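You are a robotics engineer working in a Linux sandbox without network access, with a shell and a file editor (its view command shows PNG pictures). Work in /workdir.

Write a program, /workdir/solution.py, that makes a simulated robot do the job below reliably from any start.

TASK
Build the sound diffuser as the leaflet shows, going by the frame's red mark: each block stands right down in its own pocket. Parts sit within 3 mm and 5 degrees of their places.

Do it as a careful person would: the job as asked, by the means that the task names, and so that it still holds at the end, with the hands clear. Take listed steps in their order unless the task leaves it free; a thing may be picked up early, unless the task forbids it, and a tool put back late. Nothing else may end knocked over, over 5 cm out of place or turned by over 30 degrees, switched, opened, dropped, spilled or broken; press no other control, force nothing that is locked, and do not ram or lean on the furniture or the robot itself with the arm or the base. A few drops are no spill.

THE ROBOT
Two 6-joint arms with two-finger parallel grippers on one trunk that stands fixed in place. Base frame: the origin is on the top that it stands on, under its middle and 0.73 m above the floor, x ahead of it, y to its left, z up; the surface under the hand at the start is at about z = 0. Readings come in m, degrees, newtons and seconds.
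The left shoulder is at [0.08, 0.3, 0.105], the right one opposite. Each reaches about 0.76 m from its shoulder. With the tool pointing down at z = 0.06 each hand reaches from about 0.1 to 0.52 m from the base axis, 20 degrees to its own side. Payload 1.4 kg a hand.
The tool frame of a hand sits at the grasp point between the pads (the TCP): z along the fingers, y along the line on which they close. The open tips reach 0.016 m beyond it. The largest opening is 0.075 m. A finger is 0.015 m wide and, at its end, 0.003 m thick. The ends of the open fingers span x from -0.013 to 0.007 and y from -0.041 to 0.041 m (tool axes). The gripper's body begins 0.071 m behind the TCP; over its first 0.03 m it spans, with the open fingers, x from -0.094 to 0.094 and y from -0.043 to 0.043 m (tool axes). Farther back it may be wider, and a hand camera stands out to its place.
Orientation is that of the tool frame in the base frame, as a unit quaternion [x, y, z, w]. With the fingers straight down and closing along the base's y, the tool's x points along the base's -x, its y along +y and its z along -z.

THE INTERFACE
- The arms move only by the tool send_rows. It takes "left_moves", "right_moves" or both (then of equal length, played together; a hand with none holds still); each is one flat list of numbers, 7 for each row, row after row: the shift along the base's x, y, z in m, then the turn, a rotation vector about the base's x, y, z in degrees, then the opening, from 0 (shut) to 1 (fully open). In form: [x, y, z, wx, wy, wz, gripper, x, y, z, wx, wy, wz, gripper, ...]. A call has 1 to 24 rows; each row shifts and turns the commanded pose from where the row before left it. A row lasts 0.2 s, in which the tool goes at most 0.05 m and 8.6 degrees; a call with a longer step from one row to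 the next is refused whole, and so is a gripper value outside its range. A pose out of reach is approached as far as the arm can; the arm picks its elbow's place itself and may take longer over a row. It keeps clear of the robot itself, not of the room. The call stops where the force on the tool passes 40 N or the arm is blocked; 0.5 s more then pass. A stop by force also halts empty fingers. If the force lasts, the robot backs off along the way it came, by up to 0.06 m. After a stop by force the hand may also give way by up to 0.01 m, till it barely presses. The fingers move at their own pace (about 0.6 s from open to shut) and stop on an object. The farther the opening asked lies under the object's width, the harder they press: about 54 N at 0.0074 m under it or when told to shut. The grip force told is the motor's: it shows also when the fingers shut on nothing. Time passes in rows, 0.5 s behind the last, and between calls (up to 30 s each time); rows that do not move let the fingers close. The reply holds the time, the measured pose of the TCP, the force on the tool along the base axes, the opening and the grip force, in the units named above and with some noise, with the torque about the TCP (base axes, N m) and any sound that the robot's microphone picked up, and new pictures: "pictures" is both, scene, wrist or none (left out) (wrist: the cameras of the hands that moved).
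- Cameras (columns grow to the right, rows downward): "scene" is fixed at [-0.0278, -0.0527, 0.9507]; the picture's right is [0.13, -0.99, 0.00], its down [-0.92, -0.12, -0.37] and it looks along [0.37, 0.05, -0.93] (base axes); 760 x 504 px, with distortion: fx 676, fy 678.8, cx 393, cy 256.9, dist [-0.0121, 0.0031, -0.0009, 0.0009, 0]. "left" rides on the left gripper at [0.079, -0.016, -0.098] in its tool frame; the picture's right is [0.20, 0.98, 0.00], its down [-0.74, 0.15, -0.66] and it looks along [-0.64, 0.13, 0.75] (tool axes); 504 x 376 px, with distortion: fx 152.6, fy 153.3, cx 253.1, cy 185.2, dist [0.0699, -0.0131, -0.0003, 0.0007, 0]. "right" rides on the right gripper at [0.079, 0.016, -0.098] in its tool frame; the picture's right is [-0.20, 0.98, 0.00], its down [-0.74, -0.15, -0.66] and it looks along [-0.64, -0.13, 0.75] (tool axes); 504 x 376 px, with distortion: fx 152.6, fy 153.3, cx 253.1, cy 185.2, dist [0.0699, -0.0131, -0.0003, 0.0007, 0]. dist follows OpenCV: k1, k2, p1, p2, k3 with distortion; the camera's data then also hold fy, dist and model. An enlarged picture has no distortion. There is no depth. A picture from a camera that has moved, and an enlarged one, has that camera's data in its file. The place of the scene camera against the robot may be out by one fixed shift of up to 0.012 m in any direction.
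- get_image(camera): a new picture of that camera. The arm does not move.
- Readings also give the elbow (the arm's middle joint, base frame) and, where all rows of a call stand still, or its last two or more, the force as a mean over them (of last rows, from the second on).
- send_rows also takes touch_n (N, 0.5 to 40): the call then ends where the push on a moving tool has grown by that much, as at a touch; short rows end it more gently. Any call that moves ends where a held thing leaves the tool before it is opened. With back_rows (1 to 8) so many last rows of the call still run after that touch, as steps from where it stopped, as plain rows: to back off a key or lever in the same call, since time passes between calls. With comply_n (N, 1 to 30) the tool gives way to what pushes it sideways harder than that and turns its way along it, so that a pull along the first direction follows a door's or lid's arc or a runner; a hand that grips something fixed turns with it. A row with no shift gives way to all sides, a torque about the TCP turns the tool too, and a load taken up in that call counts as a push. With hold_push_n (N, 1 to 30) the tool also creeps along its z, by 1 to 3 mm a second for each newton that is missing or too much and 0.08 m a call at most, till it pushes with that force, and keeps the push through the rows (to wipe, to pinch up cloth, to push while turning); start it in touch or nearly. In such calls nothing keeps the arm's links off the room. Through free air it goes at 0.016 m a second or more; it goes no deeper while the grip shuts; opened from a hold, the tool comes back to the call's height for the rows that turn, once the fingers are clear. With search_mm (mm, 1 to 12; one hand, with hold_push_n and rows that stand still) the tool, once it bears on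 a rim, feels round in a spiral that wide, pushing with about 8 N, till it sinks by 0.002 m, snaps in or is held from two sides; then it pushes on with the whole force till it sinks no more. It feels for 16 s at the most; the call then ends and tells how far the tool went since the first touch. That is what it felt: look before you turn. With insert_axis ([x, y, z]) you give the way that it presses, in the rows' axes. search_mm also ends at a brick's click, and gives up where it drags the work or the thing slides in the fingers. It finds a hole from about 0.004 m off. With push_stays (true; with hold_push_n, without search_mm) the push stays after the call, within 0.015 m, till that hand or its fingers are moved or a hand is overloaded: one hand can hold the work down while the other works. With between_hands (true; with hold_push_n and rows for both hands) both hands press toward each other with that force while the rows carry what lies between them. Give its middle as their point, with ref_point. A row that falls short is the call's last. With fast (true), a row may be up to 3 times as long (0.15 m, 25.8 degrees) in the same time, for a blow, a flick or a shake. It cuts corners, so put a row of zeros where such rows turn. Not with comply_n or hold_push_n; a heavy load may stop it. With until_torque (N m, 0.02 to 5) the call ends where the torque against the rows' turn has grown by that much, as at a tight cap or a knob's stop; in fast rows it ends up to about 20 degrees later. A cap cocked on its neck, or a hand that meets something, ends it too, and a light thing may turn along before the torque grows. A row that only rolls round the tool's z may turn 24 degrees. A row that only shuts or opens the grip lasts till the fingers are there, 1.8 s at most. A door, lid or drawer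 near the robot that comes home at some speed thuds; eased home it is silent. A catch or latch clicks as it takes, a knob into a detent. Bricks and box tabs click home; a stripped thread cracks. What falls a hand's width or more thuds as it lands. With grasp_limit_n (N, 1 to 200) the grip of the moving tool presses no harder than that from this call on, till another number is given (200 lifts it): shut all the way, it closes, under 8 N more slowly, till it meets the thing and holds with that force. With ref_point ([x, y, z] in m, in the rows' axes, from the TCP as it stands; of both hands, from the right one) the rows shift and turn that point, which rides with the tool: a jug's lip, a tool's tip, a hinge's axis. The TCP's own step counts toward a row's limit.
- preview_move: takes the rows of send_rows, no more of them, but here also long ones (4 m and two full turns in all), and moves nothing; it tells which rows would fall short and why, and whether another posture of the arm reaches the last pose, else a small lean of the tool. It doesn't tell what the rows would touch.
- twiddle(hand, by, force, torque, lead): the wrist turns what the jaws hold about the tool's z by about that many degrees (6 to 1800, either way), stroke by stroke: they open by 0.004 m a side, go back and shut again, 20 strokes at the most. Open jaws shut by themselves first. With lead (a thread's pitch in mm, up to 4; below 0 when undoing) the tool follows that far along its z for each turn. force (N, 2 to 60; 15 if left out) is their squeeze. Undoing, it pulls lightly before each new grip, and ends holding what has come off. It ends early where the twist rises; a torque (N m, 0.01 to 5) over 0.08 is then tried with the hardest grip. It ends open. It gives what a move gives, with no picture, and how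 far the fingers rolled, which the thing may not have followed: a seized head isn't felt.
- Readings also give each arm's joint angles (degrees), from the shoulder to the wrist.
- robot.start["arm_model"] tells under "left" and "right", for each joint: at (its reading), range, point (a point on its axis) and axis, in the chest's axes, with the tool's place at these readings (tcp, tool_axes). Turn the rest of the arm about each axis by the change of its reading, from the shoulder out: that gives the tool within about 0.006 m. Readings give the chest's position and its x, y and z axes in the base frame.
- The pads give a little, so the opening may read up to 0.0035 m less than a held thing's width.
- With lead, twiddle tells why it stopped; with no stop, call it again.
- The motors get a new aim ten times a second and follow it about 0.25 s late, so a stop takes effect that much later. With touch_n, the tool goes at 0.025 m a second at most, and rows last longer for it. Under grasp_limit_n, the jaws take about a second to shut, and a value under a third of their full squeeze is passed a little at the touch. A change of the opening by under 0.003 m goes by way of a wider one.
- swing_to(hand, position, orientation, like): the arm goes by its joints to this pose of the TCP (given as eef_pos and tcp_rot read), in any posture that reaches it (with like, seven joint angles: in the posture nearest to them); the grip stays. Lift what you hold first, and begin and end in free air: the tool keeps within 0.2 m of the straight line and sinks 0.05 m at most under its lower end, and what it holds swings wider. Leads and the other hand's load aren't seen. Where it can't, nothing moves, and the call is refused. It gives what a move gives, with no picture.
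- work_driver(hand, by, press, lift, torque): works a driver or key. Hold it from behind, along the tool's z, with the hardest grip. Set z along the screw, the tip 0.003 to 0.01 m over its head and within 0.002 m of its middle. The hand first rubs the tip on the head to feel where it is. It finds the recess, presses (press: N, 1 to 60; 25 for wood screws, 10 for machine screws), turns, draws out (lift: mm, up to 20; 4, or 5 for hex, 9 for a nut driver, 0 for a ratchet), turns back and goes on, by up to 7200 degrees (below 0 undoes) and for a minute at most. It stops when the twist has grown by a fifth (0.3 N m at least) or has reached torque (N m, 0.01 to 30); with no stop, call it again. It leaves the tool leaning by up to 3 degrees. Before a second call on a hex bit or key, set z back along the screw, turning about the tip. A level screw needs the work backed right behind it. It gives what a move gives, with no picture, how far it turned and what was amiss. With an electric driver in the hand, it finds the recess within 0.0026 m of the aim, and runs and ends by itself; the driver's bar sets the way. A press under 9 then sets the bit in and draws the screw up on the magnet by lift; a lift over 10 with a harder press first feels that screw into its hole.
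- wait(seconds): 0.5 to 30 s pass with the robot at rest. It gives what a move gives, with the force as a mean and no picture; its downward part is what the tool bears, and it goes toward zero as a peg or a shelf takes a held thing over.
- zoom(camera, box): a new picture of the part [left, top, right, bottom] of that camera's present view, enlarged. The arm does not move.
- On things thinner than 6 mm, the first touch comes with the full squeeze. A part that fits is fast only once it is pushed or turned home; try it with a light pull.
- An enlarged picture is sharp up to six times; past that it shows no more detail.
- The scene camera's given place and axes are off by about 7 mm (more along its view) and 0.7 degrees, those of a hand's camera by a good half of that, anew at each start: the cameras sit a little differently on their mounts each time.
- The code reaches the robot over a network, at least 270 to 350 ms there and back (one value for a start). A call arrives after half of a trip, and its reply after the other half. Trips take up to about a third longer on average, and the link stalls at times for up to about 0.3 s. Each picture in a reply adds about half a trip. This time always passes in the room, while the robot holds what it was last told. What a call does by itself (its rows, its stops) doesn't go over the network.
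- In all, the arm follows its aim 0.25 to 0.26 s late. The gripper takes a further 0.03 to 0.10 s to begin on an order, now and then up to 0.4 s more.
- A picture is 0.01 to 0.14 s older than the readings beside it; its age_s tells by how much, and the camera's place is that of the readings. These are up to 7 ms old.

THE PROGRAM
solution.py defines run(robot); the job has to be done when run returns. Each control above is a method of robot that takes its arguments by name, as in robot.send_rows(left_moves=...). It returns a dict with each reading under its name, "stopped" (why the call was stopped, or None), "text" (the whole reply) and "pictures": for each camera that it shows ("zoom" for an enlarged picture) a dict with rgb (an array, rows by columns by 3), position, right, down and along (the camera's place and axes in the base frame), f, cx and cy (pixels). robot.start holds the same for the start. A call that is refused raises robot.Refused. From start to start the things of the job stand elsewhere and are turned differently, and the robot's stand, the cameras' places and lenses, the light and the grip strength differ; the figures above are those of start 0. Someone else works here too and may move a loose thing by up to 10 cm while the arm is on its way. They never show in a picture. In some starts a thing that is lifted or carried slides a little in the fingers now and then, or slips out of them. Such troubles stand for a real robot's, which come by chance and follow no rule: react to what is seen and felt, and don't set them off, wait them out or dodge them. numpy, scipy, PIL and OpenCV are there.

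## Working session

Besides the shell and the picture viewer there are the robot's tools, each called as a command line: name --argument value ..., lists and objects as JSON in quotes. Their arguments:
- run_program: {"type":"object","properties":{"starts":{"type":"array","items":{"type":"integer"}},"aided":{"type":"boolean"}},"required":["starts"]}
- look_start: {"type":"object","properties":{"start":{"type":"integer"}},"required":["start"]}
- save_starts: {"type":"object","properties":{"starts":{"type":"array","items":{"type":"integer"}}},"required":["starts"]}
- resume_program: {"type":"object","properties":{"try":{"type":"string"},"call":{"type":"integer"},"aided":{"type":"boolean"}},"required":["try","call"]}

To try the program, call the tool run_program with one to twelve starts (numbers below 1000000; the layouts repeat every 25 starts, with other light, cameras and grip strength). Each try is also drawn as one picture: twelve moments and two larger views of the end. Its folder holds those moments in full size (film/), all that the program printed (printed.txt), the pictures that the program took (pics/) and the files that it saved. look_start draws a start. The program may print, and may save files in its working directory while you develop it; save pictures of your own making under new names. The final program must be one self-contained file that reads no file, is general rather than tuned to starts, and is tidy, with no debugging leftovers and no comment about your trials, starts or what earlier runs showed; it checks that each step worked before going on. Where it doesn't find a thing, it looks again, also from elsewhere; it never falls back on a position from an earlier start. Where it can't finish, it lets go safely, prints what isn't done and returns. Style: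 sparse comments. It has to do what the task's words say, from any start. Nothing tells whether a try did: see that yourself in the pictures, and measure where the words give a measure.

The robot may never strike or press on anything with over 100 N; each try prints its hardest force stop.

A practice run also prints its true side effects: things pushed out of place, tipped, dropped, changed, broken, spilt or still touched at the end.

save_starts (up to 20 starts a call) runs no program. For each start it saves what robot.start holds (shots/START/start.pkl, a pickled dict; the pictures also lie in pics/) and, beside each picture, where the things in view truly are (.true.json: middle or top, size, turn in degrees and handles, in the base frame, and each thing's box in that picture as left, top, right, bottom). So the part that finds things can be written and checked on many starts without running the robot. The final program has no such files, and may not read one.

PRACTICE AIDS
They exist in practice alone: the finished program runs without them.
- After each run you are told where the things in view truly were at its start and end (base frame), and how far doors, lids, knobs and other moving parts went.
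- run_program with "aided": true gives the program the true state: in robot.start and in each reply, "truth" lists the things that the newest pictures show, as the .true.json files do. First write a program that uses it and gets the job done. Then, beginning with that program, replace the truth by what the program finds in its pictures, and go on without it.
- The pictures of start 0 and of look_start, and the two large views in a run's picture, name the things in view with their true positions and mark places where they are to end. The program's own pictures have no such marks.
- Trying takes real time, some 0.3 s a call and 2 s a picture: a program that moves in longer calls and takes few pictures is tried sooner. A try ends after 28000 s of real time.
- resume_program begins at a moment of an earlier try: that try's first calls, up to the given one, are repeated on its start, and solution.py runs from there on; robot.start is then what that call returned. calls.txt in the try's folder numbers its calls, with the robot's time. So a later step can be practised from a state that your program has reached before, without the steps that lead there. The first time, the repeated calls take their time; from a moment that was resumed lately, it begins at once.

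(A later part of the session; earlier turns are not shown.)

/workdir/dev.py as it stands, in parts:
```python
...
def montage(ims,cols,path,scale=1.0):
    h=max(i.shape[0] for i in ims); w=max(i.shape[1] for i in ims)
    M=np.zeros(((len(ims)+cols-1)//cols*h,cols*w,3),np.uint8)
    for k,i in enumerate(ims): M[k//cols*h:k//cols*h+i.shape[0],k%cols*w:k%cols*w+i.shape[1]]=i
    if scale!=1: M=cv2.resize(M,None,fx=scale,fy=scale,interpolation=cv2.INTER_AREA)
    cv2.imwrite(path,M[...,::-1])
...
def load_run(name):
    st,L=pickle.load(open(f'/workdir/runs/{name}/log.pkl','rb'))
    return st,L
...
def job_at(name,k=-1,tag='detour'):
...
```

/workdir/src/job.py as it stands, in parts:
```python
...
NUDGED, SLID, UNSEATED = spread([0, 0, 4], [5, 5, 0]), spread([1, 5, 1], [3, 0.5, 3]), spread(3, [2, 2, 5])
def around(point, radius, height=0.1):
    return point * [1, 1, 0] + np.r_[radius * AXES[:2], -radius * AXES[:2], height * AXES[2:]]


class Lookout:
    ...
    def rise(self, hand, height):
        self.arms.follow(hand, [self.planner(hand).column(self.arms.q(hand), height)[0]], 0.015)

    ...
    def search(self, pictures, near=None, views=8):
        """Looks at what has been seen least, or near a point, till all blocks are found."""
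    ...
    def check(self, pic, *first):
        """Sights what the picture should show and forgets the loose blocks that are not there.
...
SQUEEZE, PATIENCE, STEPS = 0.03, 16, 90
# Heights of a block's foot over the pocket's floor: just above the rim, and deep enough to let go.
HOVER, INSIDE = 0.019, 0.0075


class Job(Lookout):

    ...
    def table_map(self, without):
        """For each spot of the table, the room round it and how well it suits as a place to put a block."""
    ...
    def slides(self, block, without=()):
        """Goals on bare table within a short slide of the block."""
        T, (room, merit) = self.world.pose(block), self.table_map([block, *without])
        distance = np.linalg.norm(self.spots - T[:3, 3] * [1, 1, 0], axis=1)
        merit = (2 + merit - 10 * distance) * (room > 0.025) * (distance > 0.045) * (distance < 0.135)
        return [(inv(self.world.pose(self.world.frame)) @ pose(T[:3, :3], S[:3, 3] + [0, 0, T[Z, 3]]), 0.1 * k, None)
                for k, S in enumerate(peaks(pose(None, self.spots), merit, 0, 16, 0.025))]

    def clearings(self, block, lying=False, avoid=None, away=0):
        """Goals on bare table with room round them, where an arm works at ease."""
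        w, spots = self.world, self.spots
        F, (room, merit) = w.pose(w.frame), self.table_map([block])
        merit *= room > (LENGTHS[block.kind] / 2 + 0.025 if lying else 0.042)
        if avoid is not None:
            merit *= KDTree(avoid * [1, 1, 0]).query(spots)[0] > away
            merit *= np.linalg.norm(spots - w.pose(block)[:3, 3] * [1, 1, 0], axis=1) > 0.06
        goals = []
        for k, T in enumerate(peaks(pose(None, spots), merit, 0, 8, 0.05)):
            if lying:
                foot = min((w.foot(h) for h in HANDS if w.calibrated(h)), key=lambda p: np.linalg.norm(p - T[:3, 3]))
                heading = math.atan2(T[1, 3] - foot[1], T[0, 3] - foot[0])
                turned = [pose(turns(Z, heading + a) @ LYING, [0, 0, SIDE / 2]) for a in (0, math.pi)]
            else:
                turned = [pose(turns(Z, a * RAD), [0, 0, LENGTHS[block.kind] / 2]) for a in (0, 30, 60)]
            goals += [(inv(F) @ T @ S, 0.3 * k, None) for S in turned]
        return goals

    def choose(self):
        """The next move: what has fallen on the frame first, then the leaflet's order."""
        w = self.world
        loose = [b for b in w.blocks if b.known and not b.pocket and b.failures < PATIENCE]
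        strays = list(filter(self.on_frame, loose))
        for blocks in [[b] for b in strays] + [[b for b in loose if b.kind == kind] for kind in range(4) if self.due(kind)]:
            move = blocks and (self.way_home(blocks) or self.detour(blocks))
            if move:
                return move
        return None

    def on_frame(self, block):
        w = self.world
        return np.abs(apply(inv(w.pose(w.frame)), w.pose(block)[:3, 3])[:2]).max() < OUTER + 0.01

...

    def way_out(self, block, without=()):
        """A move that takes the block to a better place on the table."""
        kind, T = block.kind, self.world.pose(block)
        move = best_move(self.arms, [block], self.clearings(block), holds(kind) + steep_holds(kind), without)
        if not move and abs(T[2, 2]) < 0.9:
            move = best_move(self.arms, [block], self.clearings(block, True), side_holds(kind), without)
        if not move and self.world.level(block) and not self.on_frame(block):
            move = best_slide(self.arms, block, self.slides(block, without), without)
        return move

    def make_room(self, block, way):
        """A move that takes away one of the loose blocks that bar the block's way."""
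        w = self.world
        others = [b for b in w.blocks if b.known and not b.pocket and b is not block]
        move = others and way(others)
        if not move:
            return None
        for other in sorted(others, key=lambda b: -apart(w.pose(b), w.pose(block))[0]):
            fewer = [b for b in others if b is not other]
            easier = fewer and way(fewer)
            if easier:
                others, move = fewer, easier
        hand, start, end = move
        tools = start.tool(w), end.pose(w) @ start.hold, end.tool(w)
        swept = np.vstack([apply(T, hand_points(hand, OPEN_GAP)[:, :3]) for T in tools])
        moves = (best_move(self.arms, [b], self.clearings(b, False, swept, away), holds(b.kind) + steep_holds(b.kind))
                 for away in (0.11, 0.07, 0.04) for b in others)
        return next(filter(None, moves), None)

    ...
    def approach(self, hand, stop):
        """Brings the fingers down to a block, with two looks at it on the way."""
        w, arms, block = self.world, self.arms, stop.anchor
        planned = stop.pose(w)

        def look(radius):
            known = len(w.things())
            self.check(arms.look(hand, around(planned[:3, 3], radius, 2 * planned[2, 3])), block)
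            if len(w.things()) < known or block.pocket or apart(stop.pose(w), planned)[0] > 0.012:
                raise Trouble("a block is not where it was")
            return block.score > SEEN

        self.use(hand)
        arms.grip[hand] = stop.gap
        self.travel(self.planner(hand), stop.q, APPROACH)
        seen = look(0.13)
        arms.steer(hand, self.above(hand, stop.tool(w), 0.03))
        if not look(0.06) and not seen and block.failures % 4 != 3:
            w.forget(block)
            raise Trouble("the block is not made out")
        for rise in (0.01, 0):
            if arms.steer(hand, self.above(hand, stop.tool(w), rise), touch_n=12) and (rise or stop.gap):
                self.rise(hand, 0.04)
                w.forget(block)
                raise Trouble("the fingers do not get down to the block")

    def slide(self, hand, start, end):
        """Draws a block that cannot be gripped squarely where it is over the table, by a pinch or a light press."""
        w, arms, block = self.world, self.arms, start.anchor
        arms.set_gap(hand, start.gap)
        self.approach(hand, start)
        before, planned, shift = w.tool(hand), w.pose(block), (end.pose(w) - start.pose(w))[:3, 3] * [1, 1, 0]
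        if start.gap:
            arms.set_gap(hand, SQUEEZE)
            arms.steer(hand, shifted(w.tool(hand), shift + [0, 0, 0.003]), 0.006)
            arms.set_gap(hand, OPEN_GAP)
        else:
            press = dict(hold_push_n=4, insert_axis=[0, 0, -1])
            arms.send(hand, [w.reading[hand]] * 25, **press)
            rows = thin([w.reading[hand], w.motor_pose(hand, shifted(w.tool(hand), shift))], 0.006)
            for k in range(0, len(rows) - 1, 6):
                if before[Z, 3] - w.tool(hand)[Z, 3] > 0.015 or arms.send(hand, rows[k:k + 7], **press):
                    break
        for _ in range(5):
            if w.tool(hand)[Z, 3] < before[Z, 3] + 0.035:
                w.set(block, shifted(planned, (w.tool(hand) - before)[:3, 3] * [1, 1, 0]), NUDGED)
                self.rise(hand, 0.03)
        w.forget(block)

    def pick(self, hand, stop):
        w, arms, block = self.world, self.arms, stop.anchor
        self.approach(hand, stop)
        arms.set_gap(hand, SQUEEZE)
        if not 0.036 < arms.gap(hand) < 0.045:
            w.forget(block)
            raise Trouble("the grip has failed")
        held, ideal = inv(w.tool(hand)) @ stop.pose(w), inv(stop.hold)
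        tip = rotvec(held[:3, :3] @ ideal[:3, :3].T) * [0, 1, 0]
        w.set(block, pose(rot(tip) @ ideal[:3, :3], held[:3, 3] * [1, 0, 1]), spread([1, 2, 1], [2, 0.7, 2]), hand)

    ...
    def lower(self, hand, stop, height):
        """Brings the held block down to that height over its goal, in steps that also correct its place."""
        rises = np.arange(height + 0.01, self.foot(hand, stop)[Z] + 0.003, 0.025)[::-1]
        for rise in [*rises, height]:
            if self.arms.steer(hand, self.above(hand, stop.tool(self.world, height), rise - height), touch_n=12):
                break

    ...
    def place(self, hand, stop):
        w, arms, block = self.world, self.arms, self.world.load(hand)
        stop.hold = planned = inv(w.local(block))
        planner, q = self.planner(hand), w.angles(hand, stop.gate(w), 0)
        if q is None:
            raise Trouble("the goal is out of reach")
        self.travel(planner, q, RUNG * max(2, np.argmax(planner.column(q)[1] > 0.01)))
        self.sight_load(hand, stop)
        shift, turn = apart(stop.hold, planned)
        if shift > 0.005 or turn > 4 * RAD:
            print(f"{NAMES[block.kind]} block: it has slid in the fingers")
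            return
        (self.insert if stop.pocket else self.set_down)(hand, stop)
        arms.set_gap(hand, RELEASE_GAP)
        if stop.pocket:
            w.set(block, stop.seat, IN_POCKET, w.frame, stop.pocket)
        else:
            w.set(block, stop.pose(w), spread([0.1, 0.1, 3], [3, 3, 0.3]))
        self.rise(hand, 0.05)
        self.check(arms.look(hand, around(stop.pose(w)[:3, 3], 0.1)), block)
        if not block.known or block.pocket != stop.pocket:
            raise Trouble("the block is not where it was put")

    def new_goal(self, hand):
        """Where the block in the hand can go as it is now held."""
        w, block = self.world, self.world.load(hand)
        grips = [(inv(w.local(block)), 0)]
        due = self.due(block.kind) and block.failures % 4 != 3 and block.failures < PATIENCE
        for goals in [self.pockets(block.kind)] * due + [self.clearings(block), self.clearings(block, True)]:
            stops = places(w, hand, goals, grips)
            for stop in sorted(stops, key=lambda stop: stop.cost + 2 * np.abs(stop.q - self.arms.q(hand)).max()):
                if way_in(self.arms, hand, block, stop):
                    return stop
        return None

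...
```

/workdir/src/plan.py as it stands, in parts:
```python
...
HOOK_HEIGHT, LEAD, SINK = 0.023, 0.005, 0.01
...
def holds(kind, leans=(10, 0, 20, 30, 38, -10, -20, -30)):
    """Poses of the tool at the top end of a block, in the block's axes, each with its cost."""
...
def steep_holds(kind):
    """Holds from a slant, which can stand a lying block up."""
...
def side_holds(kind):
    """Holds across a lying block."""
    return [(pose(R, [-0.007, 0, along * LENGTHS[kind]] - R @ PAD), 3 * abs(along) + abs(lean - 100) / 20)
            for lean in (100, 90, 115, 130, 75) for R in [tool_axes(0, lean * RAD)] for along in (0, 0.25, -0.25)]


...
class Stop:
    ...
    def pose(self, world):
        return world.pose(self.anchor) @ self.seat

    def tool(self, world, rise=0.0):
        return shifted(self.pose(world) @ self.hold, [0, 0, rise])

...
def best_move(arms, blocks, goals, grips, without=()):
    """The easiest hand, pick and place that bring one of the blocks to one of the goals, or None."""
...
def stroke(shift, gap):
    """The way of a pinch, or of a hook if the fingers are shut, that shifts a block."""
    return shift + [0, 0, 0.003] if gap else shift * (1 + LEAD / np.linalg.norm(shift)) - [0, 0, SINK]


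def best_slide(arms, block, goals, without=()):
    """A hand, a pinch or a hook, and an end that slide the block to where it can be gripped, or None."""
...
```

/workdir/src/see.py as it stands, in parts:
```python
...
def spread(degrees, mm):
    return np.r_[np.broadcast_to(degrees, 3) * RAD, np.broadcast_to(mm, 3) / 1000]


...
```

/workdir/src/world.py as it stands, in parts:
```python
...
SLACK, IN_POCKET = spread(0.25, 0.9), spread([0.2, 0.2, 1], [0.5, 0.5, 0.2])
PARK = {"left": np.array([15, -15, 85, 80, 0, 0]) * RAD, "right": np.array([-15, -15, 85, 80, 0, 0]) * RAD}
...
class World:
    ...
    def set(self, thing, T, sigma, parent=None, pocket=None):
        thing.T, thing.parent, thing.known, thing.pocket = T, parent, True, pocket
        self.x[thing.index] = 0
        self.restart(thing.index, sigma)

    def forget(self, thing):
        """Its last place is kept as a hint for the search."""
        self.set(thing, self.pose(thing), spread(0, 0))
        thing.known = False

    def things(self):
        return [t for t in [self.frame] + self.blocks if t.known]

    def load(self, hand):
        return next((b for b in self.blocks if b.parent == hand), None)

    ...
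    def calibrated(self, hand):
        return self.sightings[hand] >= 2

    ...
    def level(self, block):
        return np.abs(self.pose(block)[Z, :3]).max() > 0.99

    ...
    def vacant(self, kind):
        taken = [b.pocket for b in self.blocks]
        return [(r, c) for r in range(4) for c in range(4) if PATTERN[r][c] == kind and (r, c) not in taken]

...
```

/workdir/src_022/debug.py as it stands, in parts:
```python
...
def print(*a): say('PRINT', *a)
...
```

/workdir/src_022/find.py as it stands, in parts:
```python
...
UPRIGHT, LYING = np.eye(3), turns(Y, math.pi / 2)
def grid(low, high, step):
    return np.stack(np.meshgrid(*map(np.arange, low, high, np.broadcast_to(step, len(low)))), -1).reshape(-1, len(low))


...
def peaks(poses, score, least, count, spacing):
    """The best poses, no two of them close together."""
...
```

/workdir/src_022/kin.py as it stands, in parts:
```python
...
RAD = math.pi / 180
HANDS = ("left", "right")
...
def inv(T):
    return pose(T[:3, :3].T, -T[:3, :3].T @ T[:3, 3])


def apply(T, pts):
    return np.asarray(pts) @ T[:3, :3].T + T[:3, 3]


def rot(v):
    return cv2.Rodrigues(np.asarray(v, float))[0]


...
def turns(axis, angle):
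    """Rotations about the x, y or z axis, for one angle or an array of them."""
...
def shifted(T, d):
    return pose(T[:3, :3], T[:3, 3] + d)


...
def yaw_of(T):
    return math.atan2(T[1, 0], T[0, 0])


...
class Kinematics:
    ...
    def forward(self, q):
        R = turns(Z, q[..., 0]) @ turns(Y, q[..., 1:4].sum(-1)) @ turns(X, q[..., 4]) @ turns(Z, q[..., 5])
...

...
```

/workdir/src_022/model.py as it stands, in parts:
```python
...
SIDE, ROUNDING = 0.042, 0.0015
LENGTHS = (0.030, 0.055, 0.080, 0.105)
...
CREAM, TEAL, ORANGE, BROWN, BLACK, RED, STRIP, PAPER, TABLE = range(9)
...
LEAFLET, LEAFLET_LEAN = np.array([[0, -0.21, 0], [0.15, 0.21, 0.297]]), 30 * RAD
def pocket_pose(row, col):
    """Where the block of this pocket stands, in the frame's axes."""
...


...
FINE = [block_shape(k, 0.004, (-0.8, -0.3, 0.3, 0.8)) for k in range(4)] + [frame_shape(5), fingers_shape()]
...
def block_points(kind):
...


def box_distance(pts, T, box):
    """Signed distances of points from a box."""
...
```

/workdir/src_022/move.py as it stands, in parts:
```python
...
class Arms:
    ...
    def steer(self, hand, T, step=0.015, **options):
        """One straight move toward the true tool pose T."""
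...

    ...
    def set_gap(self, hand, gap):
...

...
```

```bash
cd /workdir && cat src/find.py && cat src/see.py
```

```text
# ---------------------------------------------------------------- finding things

UPRIGHT, LYING = np.eye(3), turns(Y, math.pi / 2)


def grid(low, high, step):
    return np.stack(np.meshgrid(*map(np.arange, low, high, np.broadcast_to(step, len(low)))), -1).reshape(-1, len(low))


def turned_at(places, axes):
    """Poses with each of the axes at each of the places."""
    return pose(np.tile(axes, (len(places), 1, 1)), np.repeat(places, len(axes), 0))


def match_many(pic, kind, poses, tolerance):
    parts = [pic.match(COARSE[kind], poses[k:k + 1500], tolerance) for k in range(0, len(poses), 1500)]
    return np.concatenate(parts, 1) if parts else np.zeros((2, 0))


def peaks(poses, score, least, count, spacing):
    """The best poses, no two of them close together."""
    found = []
    while len(found) < count and len(score) and score.max() > least:
        found.append(poses[score.argmax()])
        score = score * (np.linalg.norm(poses[:, :3, 3] - found[-1][:3, 3], axis=1) > spacing)
    return found


def frame_guesses(pic, least=0.2):
    """Poses of the frame that put its mark on something red and fit the picture."""
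    places = grid([0.0, -0.8, RIM], [0.6, 0.8, RIM + 1e-3], 0.004)
    like, in_view = pic.colour_at(places, RED)
    places = places[(like > 0.5) & in_view]
    places = places[RANDOM.permutation(len(places))[:250]]
    poses = turned_at(places, turns(Z, np.arange(0, 360, 5) * RAD)) @ pose(None, [(INNER + OUTER) / 2, 0, -RIM])
    score, shown = match_many(pic, FRAME, poses, 0.008)
    return peaks(poses, score * np.minimum(1, shown / 0.6), least, 4, 0.03)


def support(pictures, kind, T, solids):
    """A function that tells for nudges of T how well all the pictures together bear them out."""
    shape, views = COARSE[kind], []
    for pic in pictures:
        if pic.match(shape, T[None], 0.005)[1][0] > 0.05:
            views.append((pic, pic.unhidden(apply(T, shape.points), solids)))

    def score(xs, tolerance):
        poses = nudge_all(T, xs)
        total, weight = np.zeros(len(xs)), np.full(len(xs), 0.3)
        for pic, clear in views:
            good, shown = pic.match(shape, poses, max(tolerance, 0.002), clear)
            w = shown ** 2 * (0.3 + good)
            total, weight = total + w * good, weight + w
        return total / weight

    return score


def refine(pictures, kind, T, solids, step, tolerance):
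    score = support(pictures, kind, T, solids)
    T = nudged(T, home_in(score, np.r_[np.zeros((1, 6)), RANDOM.normal(size=(60, 6)) * step], step, tolerance, 5))
    return support(pictures, kind, T, solids)(np.zeros((1, 6)), 0.002)[0], T


def find_leaflets(pictures, middle):
    """Sheets that lean back behind the frame: paper inside their lower and side edges, none outside."""
    lower, sides = grid([-0.19], [0.2], 0.038)[:, 0], grid([0.02], [0.2], 0.035)[:, 0]
    points = []
    for sign, d in ((1, 0.004), (1, 0.012), (1, 0.03), (-1, -0.004), (-1, -0.012), (-1, -0.03)):
        points += [(min(d, 0) * 0.9, y, max(d, d / 2), sign) for y in lower]
        points += [(0, side * (0.21 - d), z, sign) for z in sides for side in (1, -1)]
    points = np.array(points)

    def score(poses):
        pts, total = points[:, :3] @ poses[:, :3, :3].transpose(0, 2, 1) + poses[:, None, :3, 3], 0
        for pic in pictures:
            paper, in_view = pic.colour_at(pts, PAPER)
            table = pic.colour_at(pts, TABLE)[0]
            total += (in_view * np.where(points[:, 3] > 0, paper - 2 * table, table / 2 - paper)).mean(1)
        return total

    places = grid([middle[0] + 0.05, middle[1] - 0.8, 0], [0.7, middle[1] + 0.8, 1e-3], [0.008, 0.016, 1])
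    poses = turned_at(places, turns(Y, np.array([LEAFLET_LEAN])))
    step, found = spread([0, 0, 1.5], [5, 10, 0]), []
    for T in peaks(poses, score(poses), 0.03, 4, 0.42):
        T = nudged(T, home_in(lambda xs, _: score(nudge_all(T, xs)), np.zeros((8, 6)), step, 0))
        found.append((score(T[None])[0], T))
    return found


def block_guesses(pic, kind, places, axes, solids):
    """The likeliest poses of a block in one picture, from these middles and turns."""
    around = np.r_[[[0, 0, 0]], 0.009 * AXES, -0.009 * AXES]
    like, in_view = pic.colour_at(places[:, None] + around, kind)
    places = places[in_view[:, 0] & ((like * in_view).sum(1) > 0.55 * in_view.sum(1))]
    places = places[pic.unhidden(places, solids)]
    poses = turned_at(places, axes)
    score, shown = match_many(pic, kind, poses, 0.004)
    return peaks(poses, score * np.minimum(1, shown / 0.6), 0.35, 5, 0.02)


def table_fits(pictures, kind, lying, y, solids):
    """Scores and poses of blocks that stand, or lie, on the table round y."""
    z = SIDE / 2 if lying else LENGTHS[kind] / 2
    axes = turns(Z, np.arange(0, 180 if lying else 90, 15) * RAD) @ (LYING if lying else UPRIGHT)
    places, guesses = grid([-0.05, y - 0.48, z], [0.7, y + 0.48, z + 1e-3], 0.005), []
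    for pic in pictures:
        for T in block_guesses(pic, kind, places, axes, solids):
            if all(apart(T, S)[0] > 0.008 for S in guesses):
                guesses.append(T)
    return [refine(pictures, kind, T, solids, spread([0, 0, 6], [3, 3, 0]), 0.004) for T in guesses]


def pocket_fits(pictures, kind, frame, solids):
    """Scores and poses of blocks that stand in any of the pockets."""
    poses = frame @ pose(None, grid([-1.5 * PITCH] * 2 + [FLOOR + LENGTHS[kind] / 2], [2 * PITCH] * 3, [PITCH, PITCH, 1]))
    return [refine(pictures, kind, T, solids, spread([0, 0, 1], [1, 1, 0]), 0.003) for T in poses
            if support(pictures, kind, T, solids)(np.zeros((1, 6)), 0.004)[0] > 0.4]


def loose_fits(pictures, kind, near, solids):
    """Scores and poses of blocks that have come to rest in any way, where the pictures agree on their colour."""
    places = grid([near[0] - 0.22, near[1] - 0.22, 0.015], [near[0] + 0.22, near[1] + 0.22, 0.16], 0.007)
    places = places[sum(np.prod(pic.colour_at(places, kind), 0) for pic in pictures) > 0.8]
    for boxes, T in solids:
        places = places[box_distance(places, T, boxes[0]) > 0.008]
    votes = np.zeros(len(places))
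    for pic in pictures:
        like, in_view = pic.colour_at(places, kind)
        votes += (in_view & pic.unhidden(places, solids)) * np.minimum(like - 0.45, 0.25)
    places, votes = places[votes > 0.25], votes[votes > 0.25]
    tree = KDTree(places)
    mass = np.array([votes[i].sum() for i in tree.query_ball_point(places, 0.02)])
    fits = []
    for T in peaks(pose(None, places), mass, 5, 4, 0.03):
        xs = np.c_[Rotation.random(3000, RANDOM).as_rotvec(), RANDOM.normal(size=(3000, 3)) * 0.006]
        score = support(pictures, kind, T, [])
        for S in nudge_all(T, xs[np.argsort(-score(xs, 0.008))[:6]]):
            S = refine(pictures, kind, S, solids, spread(8, 5), 0.007)[1]
            fits.append(refine(pictures, kind, S, solids, spread(3, 2), 0.003))
    return fits


# ---------------------------------------------------------------- pictures

TURNS = 8
# Log colours as brightness, red against green and green against blue; and weighted for finding edges.
TONES = np.array([[1 / 3, 1 / 3, 1 / 3], [1, -1, 0], [0, 1, -1]], np.float32)
EDGE_MIX = np.array([[0.33, 0.45, 0.22], [1.2, -1.2, 0], [0, 0.7, -0.7]], np.float32)
# Each material's tones against the table's, lit and shaded, with their spread.
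MATERIALS = {CREAM: [((0.3, -0.06, -0.04), (0.25, 0.04, 0.06)), ((-0.35, 0.02, 0.06), (0.35, 0.05, 0.08))],
             TEAL: [((-0.26, -0.7, -0.3), (0.3, 0.12, 0.08)), ((-0.8, -0.6, -0.22), (0.4, 0.15, 0.08))],
             ORANGE: [((-0.2, 0.35, 0.3), (0.3, 0.06, 0.11)), ((-0.66, 0.4, 0.47), (0.4, 0.06, 0.12)),
                      ((-1.35, 0.31, 0.18), (0.25, 0.055, 0.12))],
             BROWN: [((-0.55, 0.1, -0.08), (0.3, 0.04, 0.08)), ((-1.0, 0.17, 0.04), (0.35, 0.045, 0.1))],
             BLACK: [((-0.5, -0.12, -0.25), (0.3, 0.05, 0.07)), ((-1.1, -0.07, -0.18), (0.3, 0.06, 0.08))],
             RED: [((-0.23, 0.79, -0.22), (0.3, 0.15, 0.1))],
             PAPER: [((0.4, -0.13, -0.23), (0.25, 0.04, 0.05))],
             TABLE: [((-0.05, 0, 0), (0.3, 0.03, 0.05))]}


def spread(degrees, mm):
    return np.r_[np.broadcast_to(degrees, 3) * RAD, np.broadcast_to(mm, 3) / 1000]


FIT_FLOOR = np.diag(spread(0.08, 0.12) ** 2)


def camera_pose(pic):
    axes = np.c_[pic["right"], pic["down"], pic["along"]]
    return pose(Rotation.from_matrix(axes).as_matrix(), pic["position"])


def log_colours(rgb):
    return np.log(cv2.GaussianBlur(np.asarray(rgb, np.float32), (0, 0), 0.9) + 12)


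def table_tint(rgb):
    """The tint of the wooden table in a wide picture."""
    tones = log_colours(rgb).reshape(-1, 3) @ TONES[1:].T
    tint = np.array([0.22, 0.37])
    for width in (0.15, 0.08, 0.06):
        wood = (np.abs(tones - tint) < [0.8 * width, width]).all(1)
        if wood.any():
            tint = np.median(tones[wood], 0)
    return tint


def home_in(score, starts, step, tolerance, rounds=7):
    """A random search for the best nudges, ever narrower and stricter."""
    xs = starts
    for k in range(rounds):
        best = xs[np.argsort(-score(xs, tolerance * 0.7 ** k))[:8]]
        xs = np.r_[best, np.repeat(best, 16, 0) + RANDOM.normal(size=(16 * len(best), 6)) * step * 0.7 ** k]
    return best[0]


class Picture:
    """An undistorted picture; T is the camera's pose as far as it is known."""

    def __init__(self, pic, camera, tint, reading=None, tool=None, gap=None):
        self.camera, self.reading = camera, reading
        self.told = self.T = camera_pose(pic)
        self.f, self.centre = pic["f"], np.array([pic["cx"], pic["cy"]])
        rgb = np.asarray(pic["rgb"], np.uint8)
        self.size = np.array(rgb.shape[1::-1])
        usable = np.ones(rgb.shape[:2], np.uint8)
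        if pic.get("dist") is not None:
            lens = np.array([[self.f, 0, pic["cx"]], [0, pic.get("fy", self.f), pic["cy"]], [0, 0, 1]])
            ideal = lens.copy()
            ideal[1, 1] = self.f
            maps = cv2.initUndistortRectifyMap(lens, np.array(pic["dist"], float), None, ideal,
                                               rgb.shape[1::-1], cv2.CV_32FC1)
            rgb = cv2.remap(rgb, *maps, cv2.INTER_CUBIC, borderMode=cv2.BORDER_REPLICATE)
            usable = cv2.remap(usable, *maps, cv2.INTER_NEAREST)
        self.rgb = rgb
        self.inside = cv2.erode(usable, np.ones((5, 5), np.uint8), borderValue=0) > 0
        self.usable = self.inside if tool is None else self.inside & ~self.hand_mask(self.T @ tool, gap)
        self.linear = cv2.GaussianBlur((rgb.astype(np.float32) / 255) ** 2.2, (0, 0), 0.7)
        self.log = log_colours(rgb)
        self.colours = self.colour_maps(tint)
        self.edge_maps = {}

    def hand_mask(self, tool, gap):
        mask = np.zeros(self.size[::-1], np.uint8)
        parts = [finger_corners(gap, s)[k:k + 8] for s in (1, -1) for k in range(0, 4 * len(FINGER) - 4, 4)]
        parts.append(CORNERS * [0.052, 0.064, 0.02] + [-0.046, 0, -0.085])
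        parts.append(CORNERS * [0.03, 0.03, 0.03] + [-0.044, 0, -0.12])
        for part in parts:
            px = self.project(apply(tool, part))[0]
            cv2.fillConvexPoly(mask, cv2.convexHull(np.clip(px, -5e3, 5e3).astype(np.int32)), 1)
        return cv2.distanceTransform(1 - mask, cv2.DIST_L2, 3) < 0.02 * self.f

    def colour_maps(self, tint):
        """How much each pixel looks like each material, from 0 to 1, at half the size."""
        tones = self.log[::2, ::2] @ TONES.T - np.r_[0, tint].astype(np.float32)
        wood = (np.abs(tones[..., 1:]) < [0.035, 0.06]).all(2)
        tones[..., 0] -= np.median(tones[wood, 0]) if wood.mean() > 0.04 else np.percentile(tones[..., 0], 90) - 0.2
        # Where red or green is clipped, a bright material's tones may be this much higher than they look.
        clipped = (self.rgb[::2, ::2, [0, 0, 1]] > 248) * np.float32([0, 0.16, 0.22])

        def off(mean, sigma):
            d = tones - np.float32(mean)
            d = np.maximum(d, np.minimum(d + clipped, 0)) if mean[0] > -0.3 else d
            return ((d / np.float32(sigma)) ** 2).sum(2)

        maps = np.zeros((TABLE + 1,) + wood.shape, np.float32)
        for material, kinds in MATERIALS.items():
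            maps[material] = 1 / (1 + (np.min([off(*kind) for kind in kinds], 0) / 7) ** 2)
        return maps

    def project(self, pts):
        """Pixels and depths of points of the base frame."""
        c = (pts - self.T[:3, 3]) @ self.T[:3, :3]
        depth = np.maximum(c[..., 2], 1e-3)
        return c[..., :2] * (self.f / depth[..., None]) + self.centre, depth

    def cells(self, px):
        px = np.clip(px + 0.5, 0, self.size - 1).astype(np.int32)
        return px[..., 1], px[..., 0]

    def colour_at(self, pts, colour, held=False):
        """How much the points look like the colour, and whether they are in view."""
        rows, cols = self.cells(self.project(pts)[0])
        return self.colours[colour, rows // 2, cols // 2], (self.inside if held else self.usable)[rows, cols]

    def flow(self, px, depth, direction):
        """How a point's pixel moves when the point goes along the direction."""
        d = direction @ self.T[:3, :3]
        return (self.f * d[..., :2] - (px - self.centre) * d[..., 2:]) / depth[..., None]

    def edges(self, level):
        """Edge strength from 0 to 255 for each direction, widened by about 2 ** level pixels."""
        if level not in self.edge_maps:
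            maps = self.edges(0) if level else self.sharp_edges()
            width = 2 ** level + 1 if level else 3
            maps = [cv2.dilate(m, np.ones((width, width), np.uint8)) for m in maps]
            self.edge_maps[level] = np.array([cv2.GaussianBlur(m, (0, 0), 0.3 * width) for m in maps] if level else maps)
        return self.edge_maps[level]

    def sharp_edges(self):
        mix = cv2.transform(self.log, EDGE_MIX)
        gx, gy = cv2.Sobel(mix, -1, 1, 0) / 8, cv2.Sobel(mix, -1, 0, 1) / 8
        xx, yy, xy = (cv2.GaussianBlur(m.sum(2), (0, 0), 0.7) for m in (gx * gx, gy * gy, gx * gy))
        span = np.hypot(xx - yy, 2 * xy) + 1e-9
        size = np.sqrt(span)
        ridge = size / cv2.dilate(size, np.ones((3, 3), np.uint8))
        strength = np.clip((size - cv2.blur(size, (9, 9)) / 2) / 0.02 - 0.3, 0, 1) * ridge ** 2
        agree = [((yy - xx) * math.cos(a) - 2 * xy * math.sin(a)) / span for a in np.arange(TURNS) * 2 * math.pi / TURNS]
        return [(255 * strength * np.clip(3 * a - 1.6, 0, 1)).astype(np.uint8) for a in agree]

    def unhidden(self, pts, solids):
        clear = np.ones(len(pts), bool)
        for boxes, T in solids:
            clear[clear] = ~hidden_by(boxes, T, self.T[:3, 3], pts[clear])
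        return clear

    def match(self, shape, poses, tolerance, clear=True, held=False):
        """For many poses at once: how well edges and colours bear each out, and how much of it shows."""
        R, p, n = poses[:, :3, :3].transpose(0, 2, 1), poses[:, None, :3, 3], len(shape.at)
        clear = np.broadcast_to(clear, len(shape.points))
        eye = (self.T[:3, 3] - p) @ poses[:, :3, :3]
        front1, front2 = ((eye @ m.T)[:, 0] > (m * shape.at).sum(1) for m in (shape.n1, shape.n2))
        px, depth = self.project(shape.at @ R + p)
        cells = self.cells(px)
        tangent = self.flow(px, depth, shape.along @ R)
        turn = np.rint(np.arctan2(tangent[..., 1], tangent[..., 0]) * TURNS / math.pi).astype(int) % TURNS
        weight = ((front1 ^ front2) + 0.4 * (front1 & front2 & shape.crease)) * shape.share
        weight *= np.sqrt(np.abs(tangent).sum(2) * depth / self.f).clip(0, 1)
        seen = weight * (self.inside if held else self.usable)[cells] * clear[:n]
        scale = self.f * (seen / depth).sum() / (seen.sum() + 1e-9)
        level = int(np.clip(round(math.log2(tolerance * scale + 1e-9)), 0, 5))
        edge = (self.edges(level)[(turn,) + cells] * seen).sum(1) / 255 / (seen.sum(1) + 1e-9)
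        like, in_view = self.colour_at(shape.face_at @ R + p, shape.face_colour, held)
        facing = (eye @ shape.face_normal.T)[:, 0] - (shape.face_normal * shape.face_at).sum(1)
        faces = np.clip(facing / np.linalg.norm(eye, axis=2), 0, 1) * in_view * clear[n:]
        colour = (like * faces).sum(1) / (faces.sum(1) + 1e-3)
        return edge * colour, seen.sum(1) / (weight.sum(1) + 1e-9)

    def judge(self, kind, T, solids, held=False):
        shape = FINE[kind]
        score, shown = self.match(shape, T[None], 0.0012, self.unhidden(apply(T, shape.points), solids), held)
        return score[0], shown[0]

    def fit(self, kind, T, doubt, solids, held=False):
        """How well the edges agree, the nudge of T that fits best within the doubt, and what they tell of it."""
        shape, prior, starts = COARSE[kind], np.linalg.inv(doubt), [np.zeros(6)]
        sigma = np.sqrt(np.diag(doubt))
        loose = max(sigma[3:].max(), sigma[:3].max() * shape.radius)
        if loose * self.f / np.linalg.norm(T[:3, 3] - self.T[:3, 3]) > 1.2:
            clear = self.unhidden(apply(T, shape.points), solids)

            def score(xs, tolerance):
                good, shown = self.match(shape, nudge_all(T, xs), tolerance, clear, held)
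                return good * np.minimum(1, 0.5 + 2 * shown) - 0.003 * (xs @ prior * xs).sum(1)

            for _ in range(3 if held else 1):
                xs = RANDOM.multivariate_normal(starts[0], 1.7 * doubt, int(np.clip(loose * 1e5, 200, 3000)))
                starts.append(home_in(score, xs, np.minimum(0.6 * sigma, spread(2.5, 7)), min(loose, 0.01)))
        return max((self.settle(kind, T, x, prior, solids, held) for x in starts), key=lambda fit: fit[0])

    def settle(self, kind, T, x, prior, solids, held):
        for reach in (8, 6) * held + (4, 3, 2, 1.5, 1.5):
            S = nudged(T, x)
            rows, offset, found, due, line = self.measure(kind, S, solids + [(FINE[kind].boxes, S)], reach, held)
            due = due / np.maximum(1, np.bincount(line, due * found)[line] / 3)
            w = found * due / (1 + (offset / (0.4 * reach)) ** 2) ** 1.5 / 0.4 ** 2
            H = rows.T * w @ rows
            H, g = np.split(np.linalg.solve(np.eye(6) + H @ FIT_FLOOR, np.c_[H, rows.T @ (w * offset)]), [6], 1)
            pull = g[:, 0] + H @ x
            x = np.linalg.solve(prior + H, pull)
        due = due / np.maximum(1, np.bincount(line, due)[line] / 3)
        agreement = (found * due) @ np.exp(-offset ** 2) / (due.sum() + 1)
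        return agreement - 0.003 * x @ prior @ x, x, H, pull

    def measure(self, kind, T, solids, reach, held):
        """Finds the shape's edges near where they are expected: how they move with a nudge, and how far off they are."""
        shape = FINE[kind]
        eye = apply(inv(T), self.T[:3, 3]) - shape.at
        eye /= np.linalg.norm(eye, axis=1)[:, None]
        f1, f2 = (eye * shape.n1).sum(1), (eye * shape.n2).sum(1)
        outline = (f1 * f2 < 0) & (np.maximum(f1, f2) > 0.03)
        crease = (np.minimum(f1, f2) > 0.12) & shape.crease
        # A rounded edge shows where the line of sight grazes it; a crease shows at its middle.
        a, b = (np.where(outline, np.abs(f), 1)[:, None] for f in (f2, f1))
        inset = shape.n1 + shape.n2 - (a * shape.n1 + b * shape.n2) / (np.hypot(a, b) + 1e-9)
        pts = apply(T, shape.at - ROUNDING * shape.crease[:, None] * inset)
        px, depth = self.project(pts)
        i = np.flatnonzero((outline | crease) & (self.inside if held else self.usable)[self.cells(px)] & (depth > 0.02))
        i = i[self.unhidden(apply(T, shape.at[i]), solids)]
        if len(i) < 4:
            return np.zeros((0, 6)), *np.zeros((3, 0)), np.zeros(0, int)
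        pts, px, depth = pts[i], px[i], depth[i]
        tangent = self.flow(px, depth, shape.along[i] @ T[:3, :3].T)
        length = np.linalg.norm(tangent, axis=1)
        tangent /= length[:, None] + 1e-9
        normal = tangent[:, ::-1] * [1, -1]
        outward = self.flow(px, depth, (shape.n1[i] + shape.n2[i]) @ T[:3, :3].T)
        normal *= np.where((outward * normal).sum(1) < 0, -1, 1)[:, None]

        steps = np.arange(-2 * math.ceil(reach) - 14, 2 * math.ceil(reach) + 15) / 2
        line = px[:, None] + normal[:, None] * steps[:, None]

        def profile(image):
            return sum(cv2.remap(image, (line + k * tangent[:, None]).astype(np.float32), None, cv2.INTER_LINEAR,
                                 borderMode=cv2.BORDER_REPLICATE) for k in (-1.5, 0, 1.5)) / 3

        logs, linear = profile(self.log), profile(self.linear)
        change = (logs[:, 2:] - logs[:, :-2]) @ EDGE_MIX.T
        size = np.linalg.norm(change, axis=2)
        colour = shape.colour[i]
        size[(colour == STRIP)[:, None] & (change[..., 0] > 0)] = 0
        size[(colour == BLACK)[:, None] & (change[..., 0] < 0)] = 0
        peak = np.zeros_like(size)
        peak[:, 1:-1] = size[:, 1:-1] * (size[:, 1:-1] >= np.maximum(size[:, :-2], size[:, 2:]))
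        peak[:, np.abs(steps[1:-1]) > reach + 0.5] = 0
        merit = peak / (peak + 0.08) * np.exp(-0.5 * (steps[1:-1] / (0.7 * reach)) ** 2)
        k = np.clip(merit.argmax(1), 4, size.shape[1] - 5)
        rows = np.arange(len(i))[:, None]
        strength = peak[rows[:, 0], k]

        # The edge lies where the light, not its logarithm, changes fastest.
        near = k[:, None] + np.arange(-4, 5)
        slope = (linear[:, 2:] - linear[:, :-2])[rows, near]
        scale = linear[rows, near + 1].mean(1, keepdims=True) + 0.004
        slope = (slope * slope[:, 4:5] / scale ** 2).sum(2)
        j = slope[:, 1:-1].argmax(1)[:, None] + 1
        before, top, after = slope[rows, j + [-1, 0, 1]].T
        offset = steps[1:-1][near[rows, j][:, 0]] + 0.25 * np.clip(
            (before - after) / np.minimum(before - 2 * top + after, -1e-12), -1, 1)

        width = ROUNDING * self.f / depth
        mass = size ** 2 * (np.abs(steps[1:-1] - offset[:, None]) < (1.5 + width)[:, None]) + 1e-12
        offset = np.where(outline[i], offset, mass @ steps[1:-1] / mass.sum(1))

        due = np.where(outline[i], 1, 0.6 / (1 + (width / 1.5) ** 2))
        due *= np.minimum(1, length * 0.004 / 3) * np.where(self.usable[self.cells(px)] | (kind == FINGERS), 1, 0.25)
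        pull = np.c_[normal * self.f, -(normal * (px - self.centre)).sum(1)] / depth[:, None] @ self.T[:3, :3].T
        found = np.clip(strength / 0.04 - 0.4, 0, 1)
        return np.c_[np.cross(pts - T[:3, 3], pull), pull], offset, found, due, shape.line[i]
```

```bash
cd /workdir && python3 - <<'EOF'
import re
p='src/job.py'; s=open(p).read()
a=s.index('    def slide(self, hand, start, end):'); b=s.index('    def pick(self, hand, stop):')
s=s[:a]+'''    def slide(self, hand, start, end):
        """Draws a block that cannot be gripped squarely where it is over the table, with a pinch or a hook."""
        w, arms, block = self.world, self.arms, start.anchor
        arms.set_gap(hand, start.gap)
        self.approach(hand, start)
        for _ in range(2):
            if w.tool(hand)[Z, 3] > start.tool(w)[Z, 3] + 0.0015:
                arms.steer(hand, start.tool(w), touch_n=12)
        before, planned, shift = w.tool(hand), w.pose(block), (end.pose(w) - start.pose(w))[:3, 3] * [1, 1, 0]
        arms.set_gap(hand, min(SQUEEZE, start.gap))
        arms.steer(hand, shifted(w.tool(hand), stroke(shift, start.gap)), 0.006)
        arms.set_gap(hand, start.gap)
        if not start.gap:
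            arms.steer(hand, shifted(w.tool(hand), -LEAD * shift / np.linalg.norm(shift)))
        for _ in range(5):
            if w.tool(hand)[Z, 3] < before[Z, 3] + 0.035:
                w.set(block, shifted(planned, (w.tool(hand) - before)[:3, 3] * [1, 1, 0]), NUDGED)
                self.rise(hand, 0.03)
        self.find_again(block)

    def find_again(self, block):
        self.world.forget(block)
        self.search([], block.T[:3, 3])

'''+s[b:]
s=s.replace("touch_n=12) and (rise or stop.gap):","touch_n=12):")

a=s.index('    def clearings(self'); b=s.index('    def choose(self):')
s=s[:a]+'''    def clearings(self, block, tilt=0, avoid=None, away=0):
        """Goals on bare table with room round them, where an arm works at ease."""
        w, spots, length = self.world, self.spots, LENGTHS[block.kind]
        F, (room, merit) = w.pose(w.frame), self.table_map([block])
        merit *= room > max(0.042, length / 2 * math.sin(tilt) + 0.025)
        if avoid is not None:
            merit *= KDTree(avoid * [1, 1, 0]).query(spots)[0] > away
            merit *= np.linalg.norm(spots - w.pose(block)[:3, 3] * [1, 1, 0], axis=1) > 0.06
        goals, height = [], (length * math.cos(tilt) + SIDE * math.sin(tilt)) / 2
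        for k, T in enumerate(peaks(pose(None, spots), merit, 0, 8, 0.05)):
            foot = min((w.foot(h) for h in HANDS if w.calibrated(h)), key=lambda p: np.linalg.norm(p - T[:3, 3]))
            heading = math.atan2(T[1, 3] - foot[1], T[0, 3] - foot[0])
            yaws = heading + np.array([0, 180] if tilt else [0, 30, 60]) * RAD
            goals += [(inv(F) @ T @ pose(R, [0, 0, height]), 0.3 * k, None) for R in turns(Z, yaws) @ turns(Y, tilt)]
        return goals

'''+s[b:]
s=s.replace("self.clearings(block, True), side_holds(kind), without)","self.clearings(block, FLAT), side_holds(kind), without)")
s=s.replace("self.clearings(b, False, swept, away)","self.clearings(b, 0, swept, away)")
s=s.replace("[self.clearings(block), self.clearings(block, True)]","[self.clearings(block, tilt) for tilt in (0, FLAT)]")
s=s.replace("HOVER, INSIDE = 0.019, 0.0075\n","HOVER, INSIDE = 0.019, 0.0075\n# Tilts at which a block is put on the table; a short one that is let go on its edge settles upright.\nFLAT, ON_EDGE = 90 * RAD, 25 * RAD\n")
open(p,'w').write(s)
EOF
cat > t73.py <<'EOF'
# systematic recovery test: a block of each kind lies somewhere on the table; how many moves till it is in a pocket
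exec(open('dev.py').read())
import collections
rng=np.random.default_rng(int(sys.argv[1])); kinds=[int(k) for k in sys.argv[2]]; n=int(sys.argv[3])
names=sorted(glob.glob('runs/02[123]_start*'))
for it in range(n):
    name=names[rng.integers(len(names))].split('/')[1]; kind=kinds[it%len(kinds)]
    st,L=load_run(name)
    ps=[k for k,l in enumerate([l for l in L if l[0]=='pick']) ]
    cand=[]
    for k,l in enumerate([l for l in L if l[0]=='pick']):
        th=l[3]['things'][1:]
        if all(t[2] for t in th) and all(t[3] for t in th[:4*kind]) and not all(t[3] for t in th[4*kind:4*kind+4]): cand.append(k)
    if not cand: continue
    j,w,st,L=job_at(name,cand[rng.integers(len(cand))],'pick')
    mid=w.pose(w.frame)[:3,3]
    if not hasattr(j,'spots'):
        j.spots=grid([0.03, mid[1] - 0.38, 0], [0.6, mid[1] + 0.39, 1e-3], 0.02); j.bare=np.ones(len(j.spots))
    for h in HANDS: w.reading[h]=w.kin[h].forward(PARK[h])
    loose=[b for b in w.blocks if b.kind==kind and not b.pocket]; b=loose[0]
    # others of the kind are already seated
    for o in loose[1:]:
        pk=w.vacant(kind)[rng.integers(len(w.vacant(kind)))]; w.set(o,pocket_pose(*pk),IN_POCKET,w.frame,pk)
    p0=w.pose(b)[:3,3]; w.forget(b)
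    for _ in range(1000):
        t=rng.uniform(); p=p0*t+mid*(1-t)+np.r_[rng.normal(size=2)*.04,0]; p[2]=SIDE/2
        T=pose(turns(Z,rng.uniform(0,7))@LYING,p); pts=apply(T,block_points(kind))
        if min(box_distance(pts,w.pose(t),FINE[t.kind].bounds).min() for t in w.things())>0.001 and min([box_distance(pts,S,LEAFLET).min() for S in w.leaflets]+[1])>0.001: break
    w.set(b,T,spread(1,1)); out=[]; t0=time.time()
    for k in range(7):
        m=j.choose()
        if not m: out.append('NONE'); break
        h,a,e=m; bb=a.anchor; S=e.pose(w); tilt=round(math.degrees(math.acos(abs(S[2,2])-1e-9)))
        out.append(f"{h[0]}:{'*' if bb is b else 'b%d'%w.blocks.index(bb)}"+(f'>{e.pocket}' if e.pocket else f'>{tilt}')+('' if e.hold is a.hold else 'slide'))
        if e.pocket:
            w.set(bb,e.seat,IN_POCKET,w.frame,e.pocket)
            if bb is b: break
        else:
            if 5<tilt<50:
                z=S[:3,2]*np.sign(S[2,2]); ax=np.cross(z,[0,0,1]); R=rot(ax/np.linalg.norm(ax)*math.acos(z[2]))@S[:3,:3]; S=pose(R,[*(S[:2,3]-z[:2]*.012),LENGTHS[bb.kind]/2])
            w.set(bb,S,spread(1,1))
    print('OK ' if b.pocket else 'BAD',name,kind,(p*1000).round()[:2],round(yaw_of(T@pose(LYING.T))/RAD)%180,' '.join(out),round(time.time()-t0),'s',flush=True)
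EOF
(timeout 550 python3 t73.py 1 0 16 > o1.txt 2>&1 &) ; timeout 550 python3 t73.py 2 123 24 > o2.txt 2>&1; cat o1.txt o2.txt
```

```text
OK  022_start109 0 [407. 176.] 11 l:b15>0 l:*>90 l:*>0 r:*>(1, 3) 4 s
OK  023_start171 0 [103.  54.] 37 l:b6>0 l:*>0 l:*>(2, 0) 7 s
OK  023_start147 0 [354. 137.] 157 l:*>90 l:*>0 r:*>(0, 1) 1 s
OK  021_start88 0 [374. 234.] 3 l:b12>0 l:*>90 l:*>0 l:*>(0, 1) 5 s
BAD 023_start136 0 [457. 123.] 86 l:*>90 l:*>90 l:*>90 l:*>90 l:*>90 l:*>90 l:*>90 1 s
OK  023_start104 0 [405. 160.] 124 l:b13>0 l:*>0 r:*>(1, 3) 5 s
OK  023_start128 0 [534. 272.] 3 l:*>90 l:*>0 l:*>(2, 0) 1 s
OK  022_start100 0 [452.  99.] 159 l:*>90 l:*>0 r:*>(1, 3) 1 s
BAD 021_start98 0 [ 308. -177.] 9 NONE 0 s
OK  021_start96 2 [277. 100.] 9 r:*>0 r:*>(0, 0) 1 s
OK  022_start112 3 [  44. -100.] 19 r:*>0 l:*>(0, 2) 2 s
OK  021_start82 1 [ 355. -191.] 35 r:*>0 r:*>(3, 0) 0 s
OK  023_start117 2 [290. 111.] 97 l:*>0 r:*>(1, 2) 1 s
OK  023_start139 3 [131. -78.] 30 r:*>0 l:*>(2, 1) 1 s
OK  022_start112 1 [ 166. -268.] 92 r:b13>0 r:*>0 r:*>(2, 2) 4 s
OK  021_start96 2 [378. 101.] 108 l:*>0 l:*>(0, 0) 0 s
OK  021_start96 3 [ 379. -309.] 114 r:*>0 r:*>(3, 3) 1 s
OK  021_start95 1 [ 287. -537.] 88 r:*>90 r:*>0 r:*>(1, 1) 1 s
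OK  021_start96 2 [279. 124.] 103 l:*>0 l:*>(1, 2) 0 s
OK  022_start121 3 [488.  93.] 84 r:*>0 r:*>(1, 0) 0 s
OK  022_start103 1 [ 272. -133.] 22 r:*>0 r:*>(0, 3) 1 s
OK  021_start83 2 [ 443. -226.] 84 r:*>90 r:*>0 r:*>(0, 0) 1 s
OK  022_start109 3 [ 264. -235.] 113 r:*>0 l:*>(0, 2) 1 s
OK  022_start101 1 [ 356. -197.] 21 r:*>0 r:*>(3, 0) 1 s
OK  021_start82 2 [ 312. -190.] 68 r:*>0 r:*>(1, 2) 1 s
OK  022_start111 3 [385. 120.] 102 l:*>0 r:*>(1, 0) 1 s
OK  023_start139 1 [169. 172.] 54 l:*>0 r:*>(0, 3) 0 s
OK  021_start93 2 [ 298. -189.] 69 r:b12>0 r:*>0 r:*>(3, 1) 5 s
OK  023_start147 3 [ 186. -144.] 79 l:*>0 r:*>(3, 3) 1 s
OK  021_start82 1 [ 308. -170.] 70 r:*>0 r:*>(3, 0) 1 s
OK  022_start110 2 [294. 215.] 77 l:*>0 r:*>(3, 1) 1 s
```

```bash
cd /workdir && python3 - <<'EOF'
p='src/job.py'; s=open(p).read()
a=s.index('    def way_out(self'); b=s.index('    def make_room(self')
s=s[:a]+'''    def way_out(self, block, without=()):
        """A move that takes the block to a better place on the table."""
        kind, fallen = block.kind, abs(self.world.pose(block)[Z, Z]) < 0.9
        ways = [(0, holds(kind) + steep_holds(kind))]
        if fallen:
            ways += [(ON_EDGE, steep_holds(kind))] * (kind == CREAM) + [(FLAT, side_holds(kind))]
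        moves = (best_move(self.arms, [block], self.clearings(block, tilt), grips, without) for tilt, grips in ways)
        move = next(filter(None, moves), None)
        if not move and self.world.level(block) and not self.on_frame(block):
            move = best_slide(self.arms, block, self.slides(block, without), without)
        return move

'''+s[b:]
s=s.replace('''        self.rise(hand, 0.05)
        self.check(arms.look(hand, around(stop.pose(w)[:3, 3], 0.1)), block)
''','''        self.rise(hand, 0.05)
        if not w.level(block):
            return self.find_again(block)
        self.check(arms.look(hand, around(stop.pose(w)[:3, 3], 0.1)), block)
''')
open(p,'w').write(s)
s=open('t73.py').read()
s=s.replace("    print('OK '","    if not b.pocket: w.set(b,T,spread(1,1)); pickle.dump((name,w,j.spots,j.bare,w.blocks.index(b)),open(f'bad_{sys.argv[1]}_{it}.pkl','wb')); cv2.imwrite(f'bad_{sys.argv[1]}_{it}.png',top(w,[apply(T,block_points(kind))],c=mid[:2],s=650,n=500)[...,::-1])\n    print('OK '")
open('t73.py','w').write(s)
EOF
rm -f bad_*; (timeout 550 python3 t73.py 1 0 120 > o1.txt 2>&1 &) ; timeout 550 python3 t73.py 2 123 180 > o2.txt 2>&1; sleep 5; grep -c OK o1.txt o2.txt; grep -v '^OK' o1.txt o2.txt; grep -c '>25' o1.txt
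```

```text
o1.txt:41
o2.txt:157
o1.txt:BAD 023_start136 0 [457. 123.] 86 l:*>90 l:*>90 l:*>90 l:*>90 l:*>90 l:*>90 l:*>90 1 s
o1.txt:BAD 021_start98 0 [ 308. -177.] 9 NONE 0 s
o1.txt:BAD 021_start93 0 [ 169. -294.] 146 NONE 0 s
o1.txt:BAD 021_start83 0 [316.  75.] 3 NONE 1 s
o1.txt:BAD 023_start172 0 [492.  96.] 70 l:*>90 l:*>90 l:*>90 l:*>90 l:*>90 l:*>90 l:*>90 2 s
o1.txt:BAD 023_start172 0 [598. 237.] 44 NONE 0 s
o1.txt:BAD 023_start171 0 [174. 140.] 170 l:*>90 l:*>90 l:*>90 l:*>90 l:*>90 l:*>90 l:*>90 4 s
o1.txt:BAD 023_start172 0 [475. 243.] 123 l:*>90 l:*>90 l:*>90 l:*>90 l:*>90 l:*>90 l:*>90 1 s
o1.txt:BAD 022_start109 0 [398. 173.] 12 NONE 0 s
o1.txt:BAD 022_start121 0 [371. 218.] 155 l:*>90 l:*>90 l:*>90 l:*>90 l:*>90 l:*>90 l:*>90 1 s
o2.txt:BAD 021_start80 1 [137. 265.] 73 NONE 0 s
o2.txt:BAD 021_start82 1 [ 359. -176.] 24 r:*>90 r:*>90 r:*>90 r:*>90 r:*>90 r:*>90 r:*>90 1 s
o2.txt:BAD 021_start82 1 [ 297. -169.] 24 r:*>90 r:*>90 r:*>90 r:*>90 r:*>90 r:*>90 r:*>90 1 s
o2.txt:BAD 022_start103 1 [ 325. -101.] 177 NONE 0 s
14
```

```bash
cd /workdir && ls bad_*.png | head -20; python3 - <<'EOF'
exec(open('dev.py').read())
fs=sorted(glob.glob('bad_*.png')); ims=[]
for f in fs:
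    im=cv2.imread(f)[...,::-1].copy(); d=pickle.load(open(f[:-3]+'pkl','rb')) if 0 else None
    cv2.putText(im,f,(5,25),0,.8,(0,0,0),2); ims.append(im)
montage(ims,5,'m.png',.6)
EOF
```

```text
bad_1_15.png
bad_1_20.png
bad_1_26.png
bad_1_30.png
bad_1_33.png
bad_1_36.png
bad_1_40.png
bad_1_42.png
bad_1_5.png
bad_1_9.png
bad_2_105.png
bad_2_129.png
bad_2_33.png
bad_2_78.png
```

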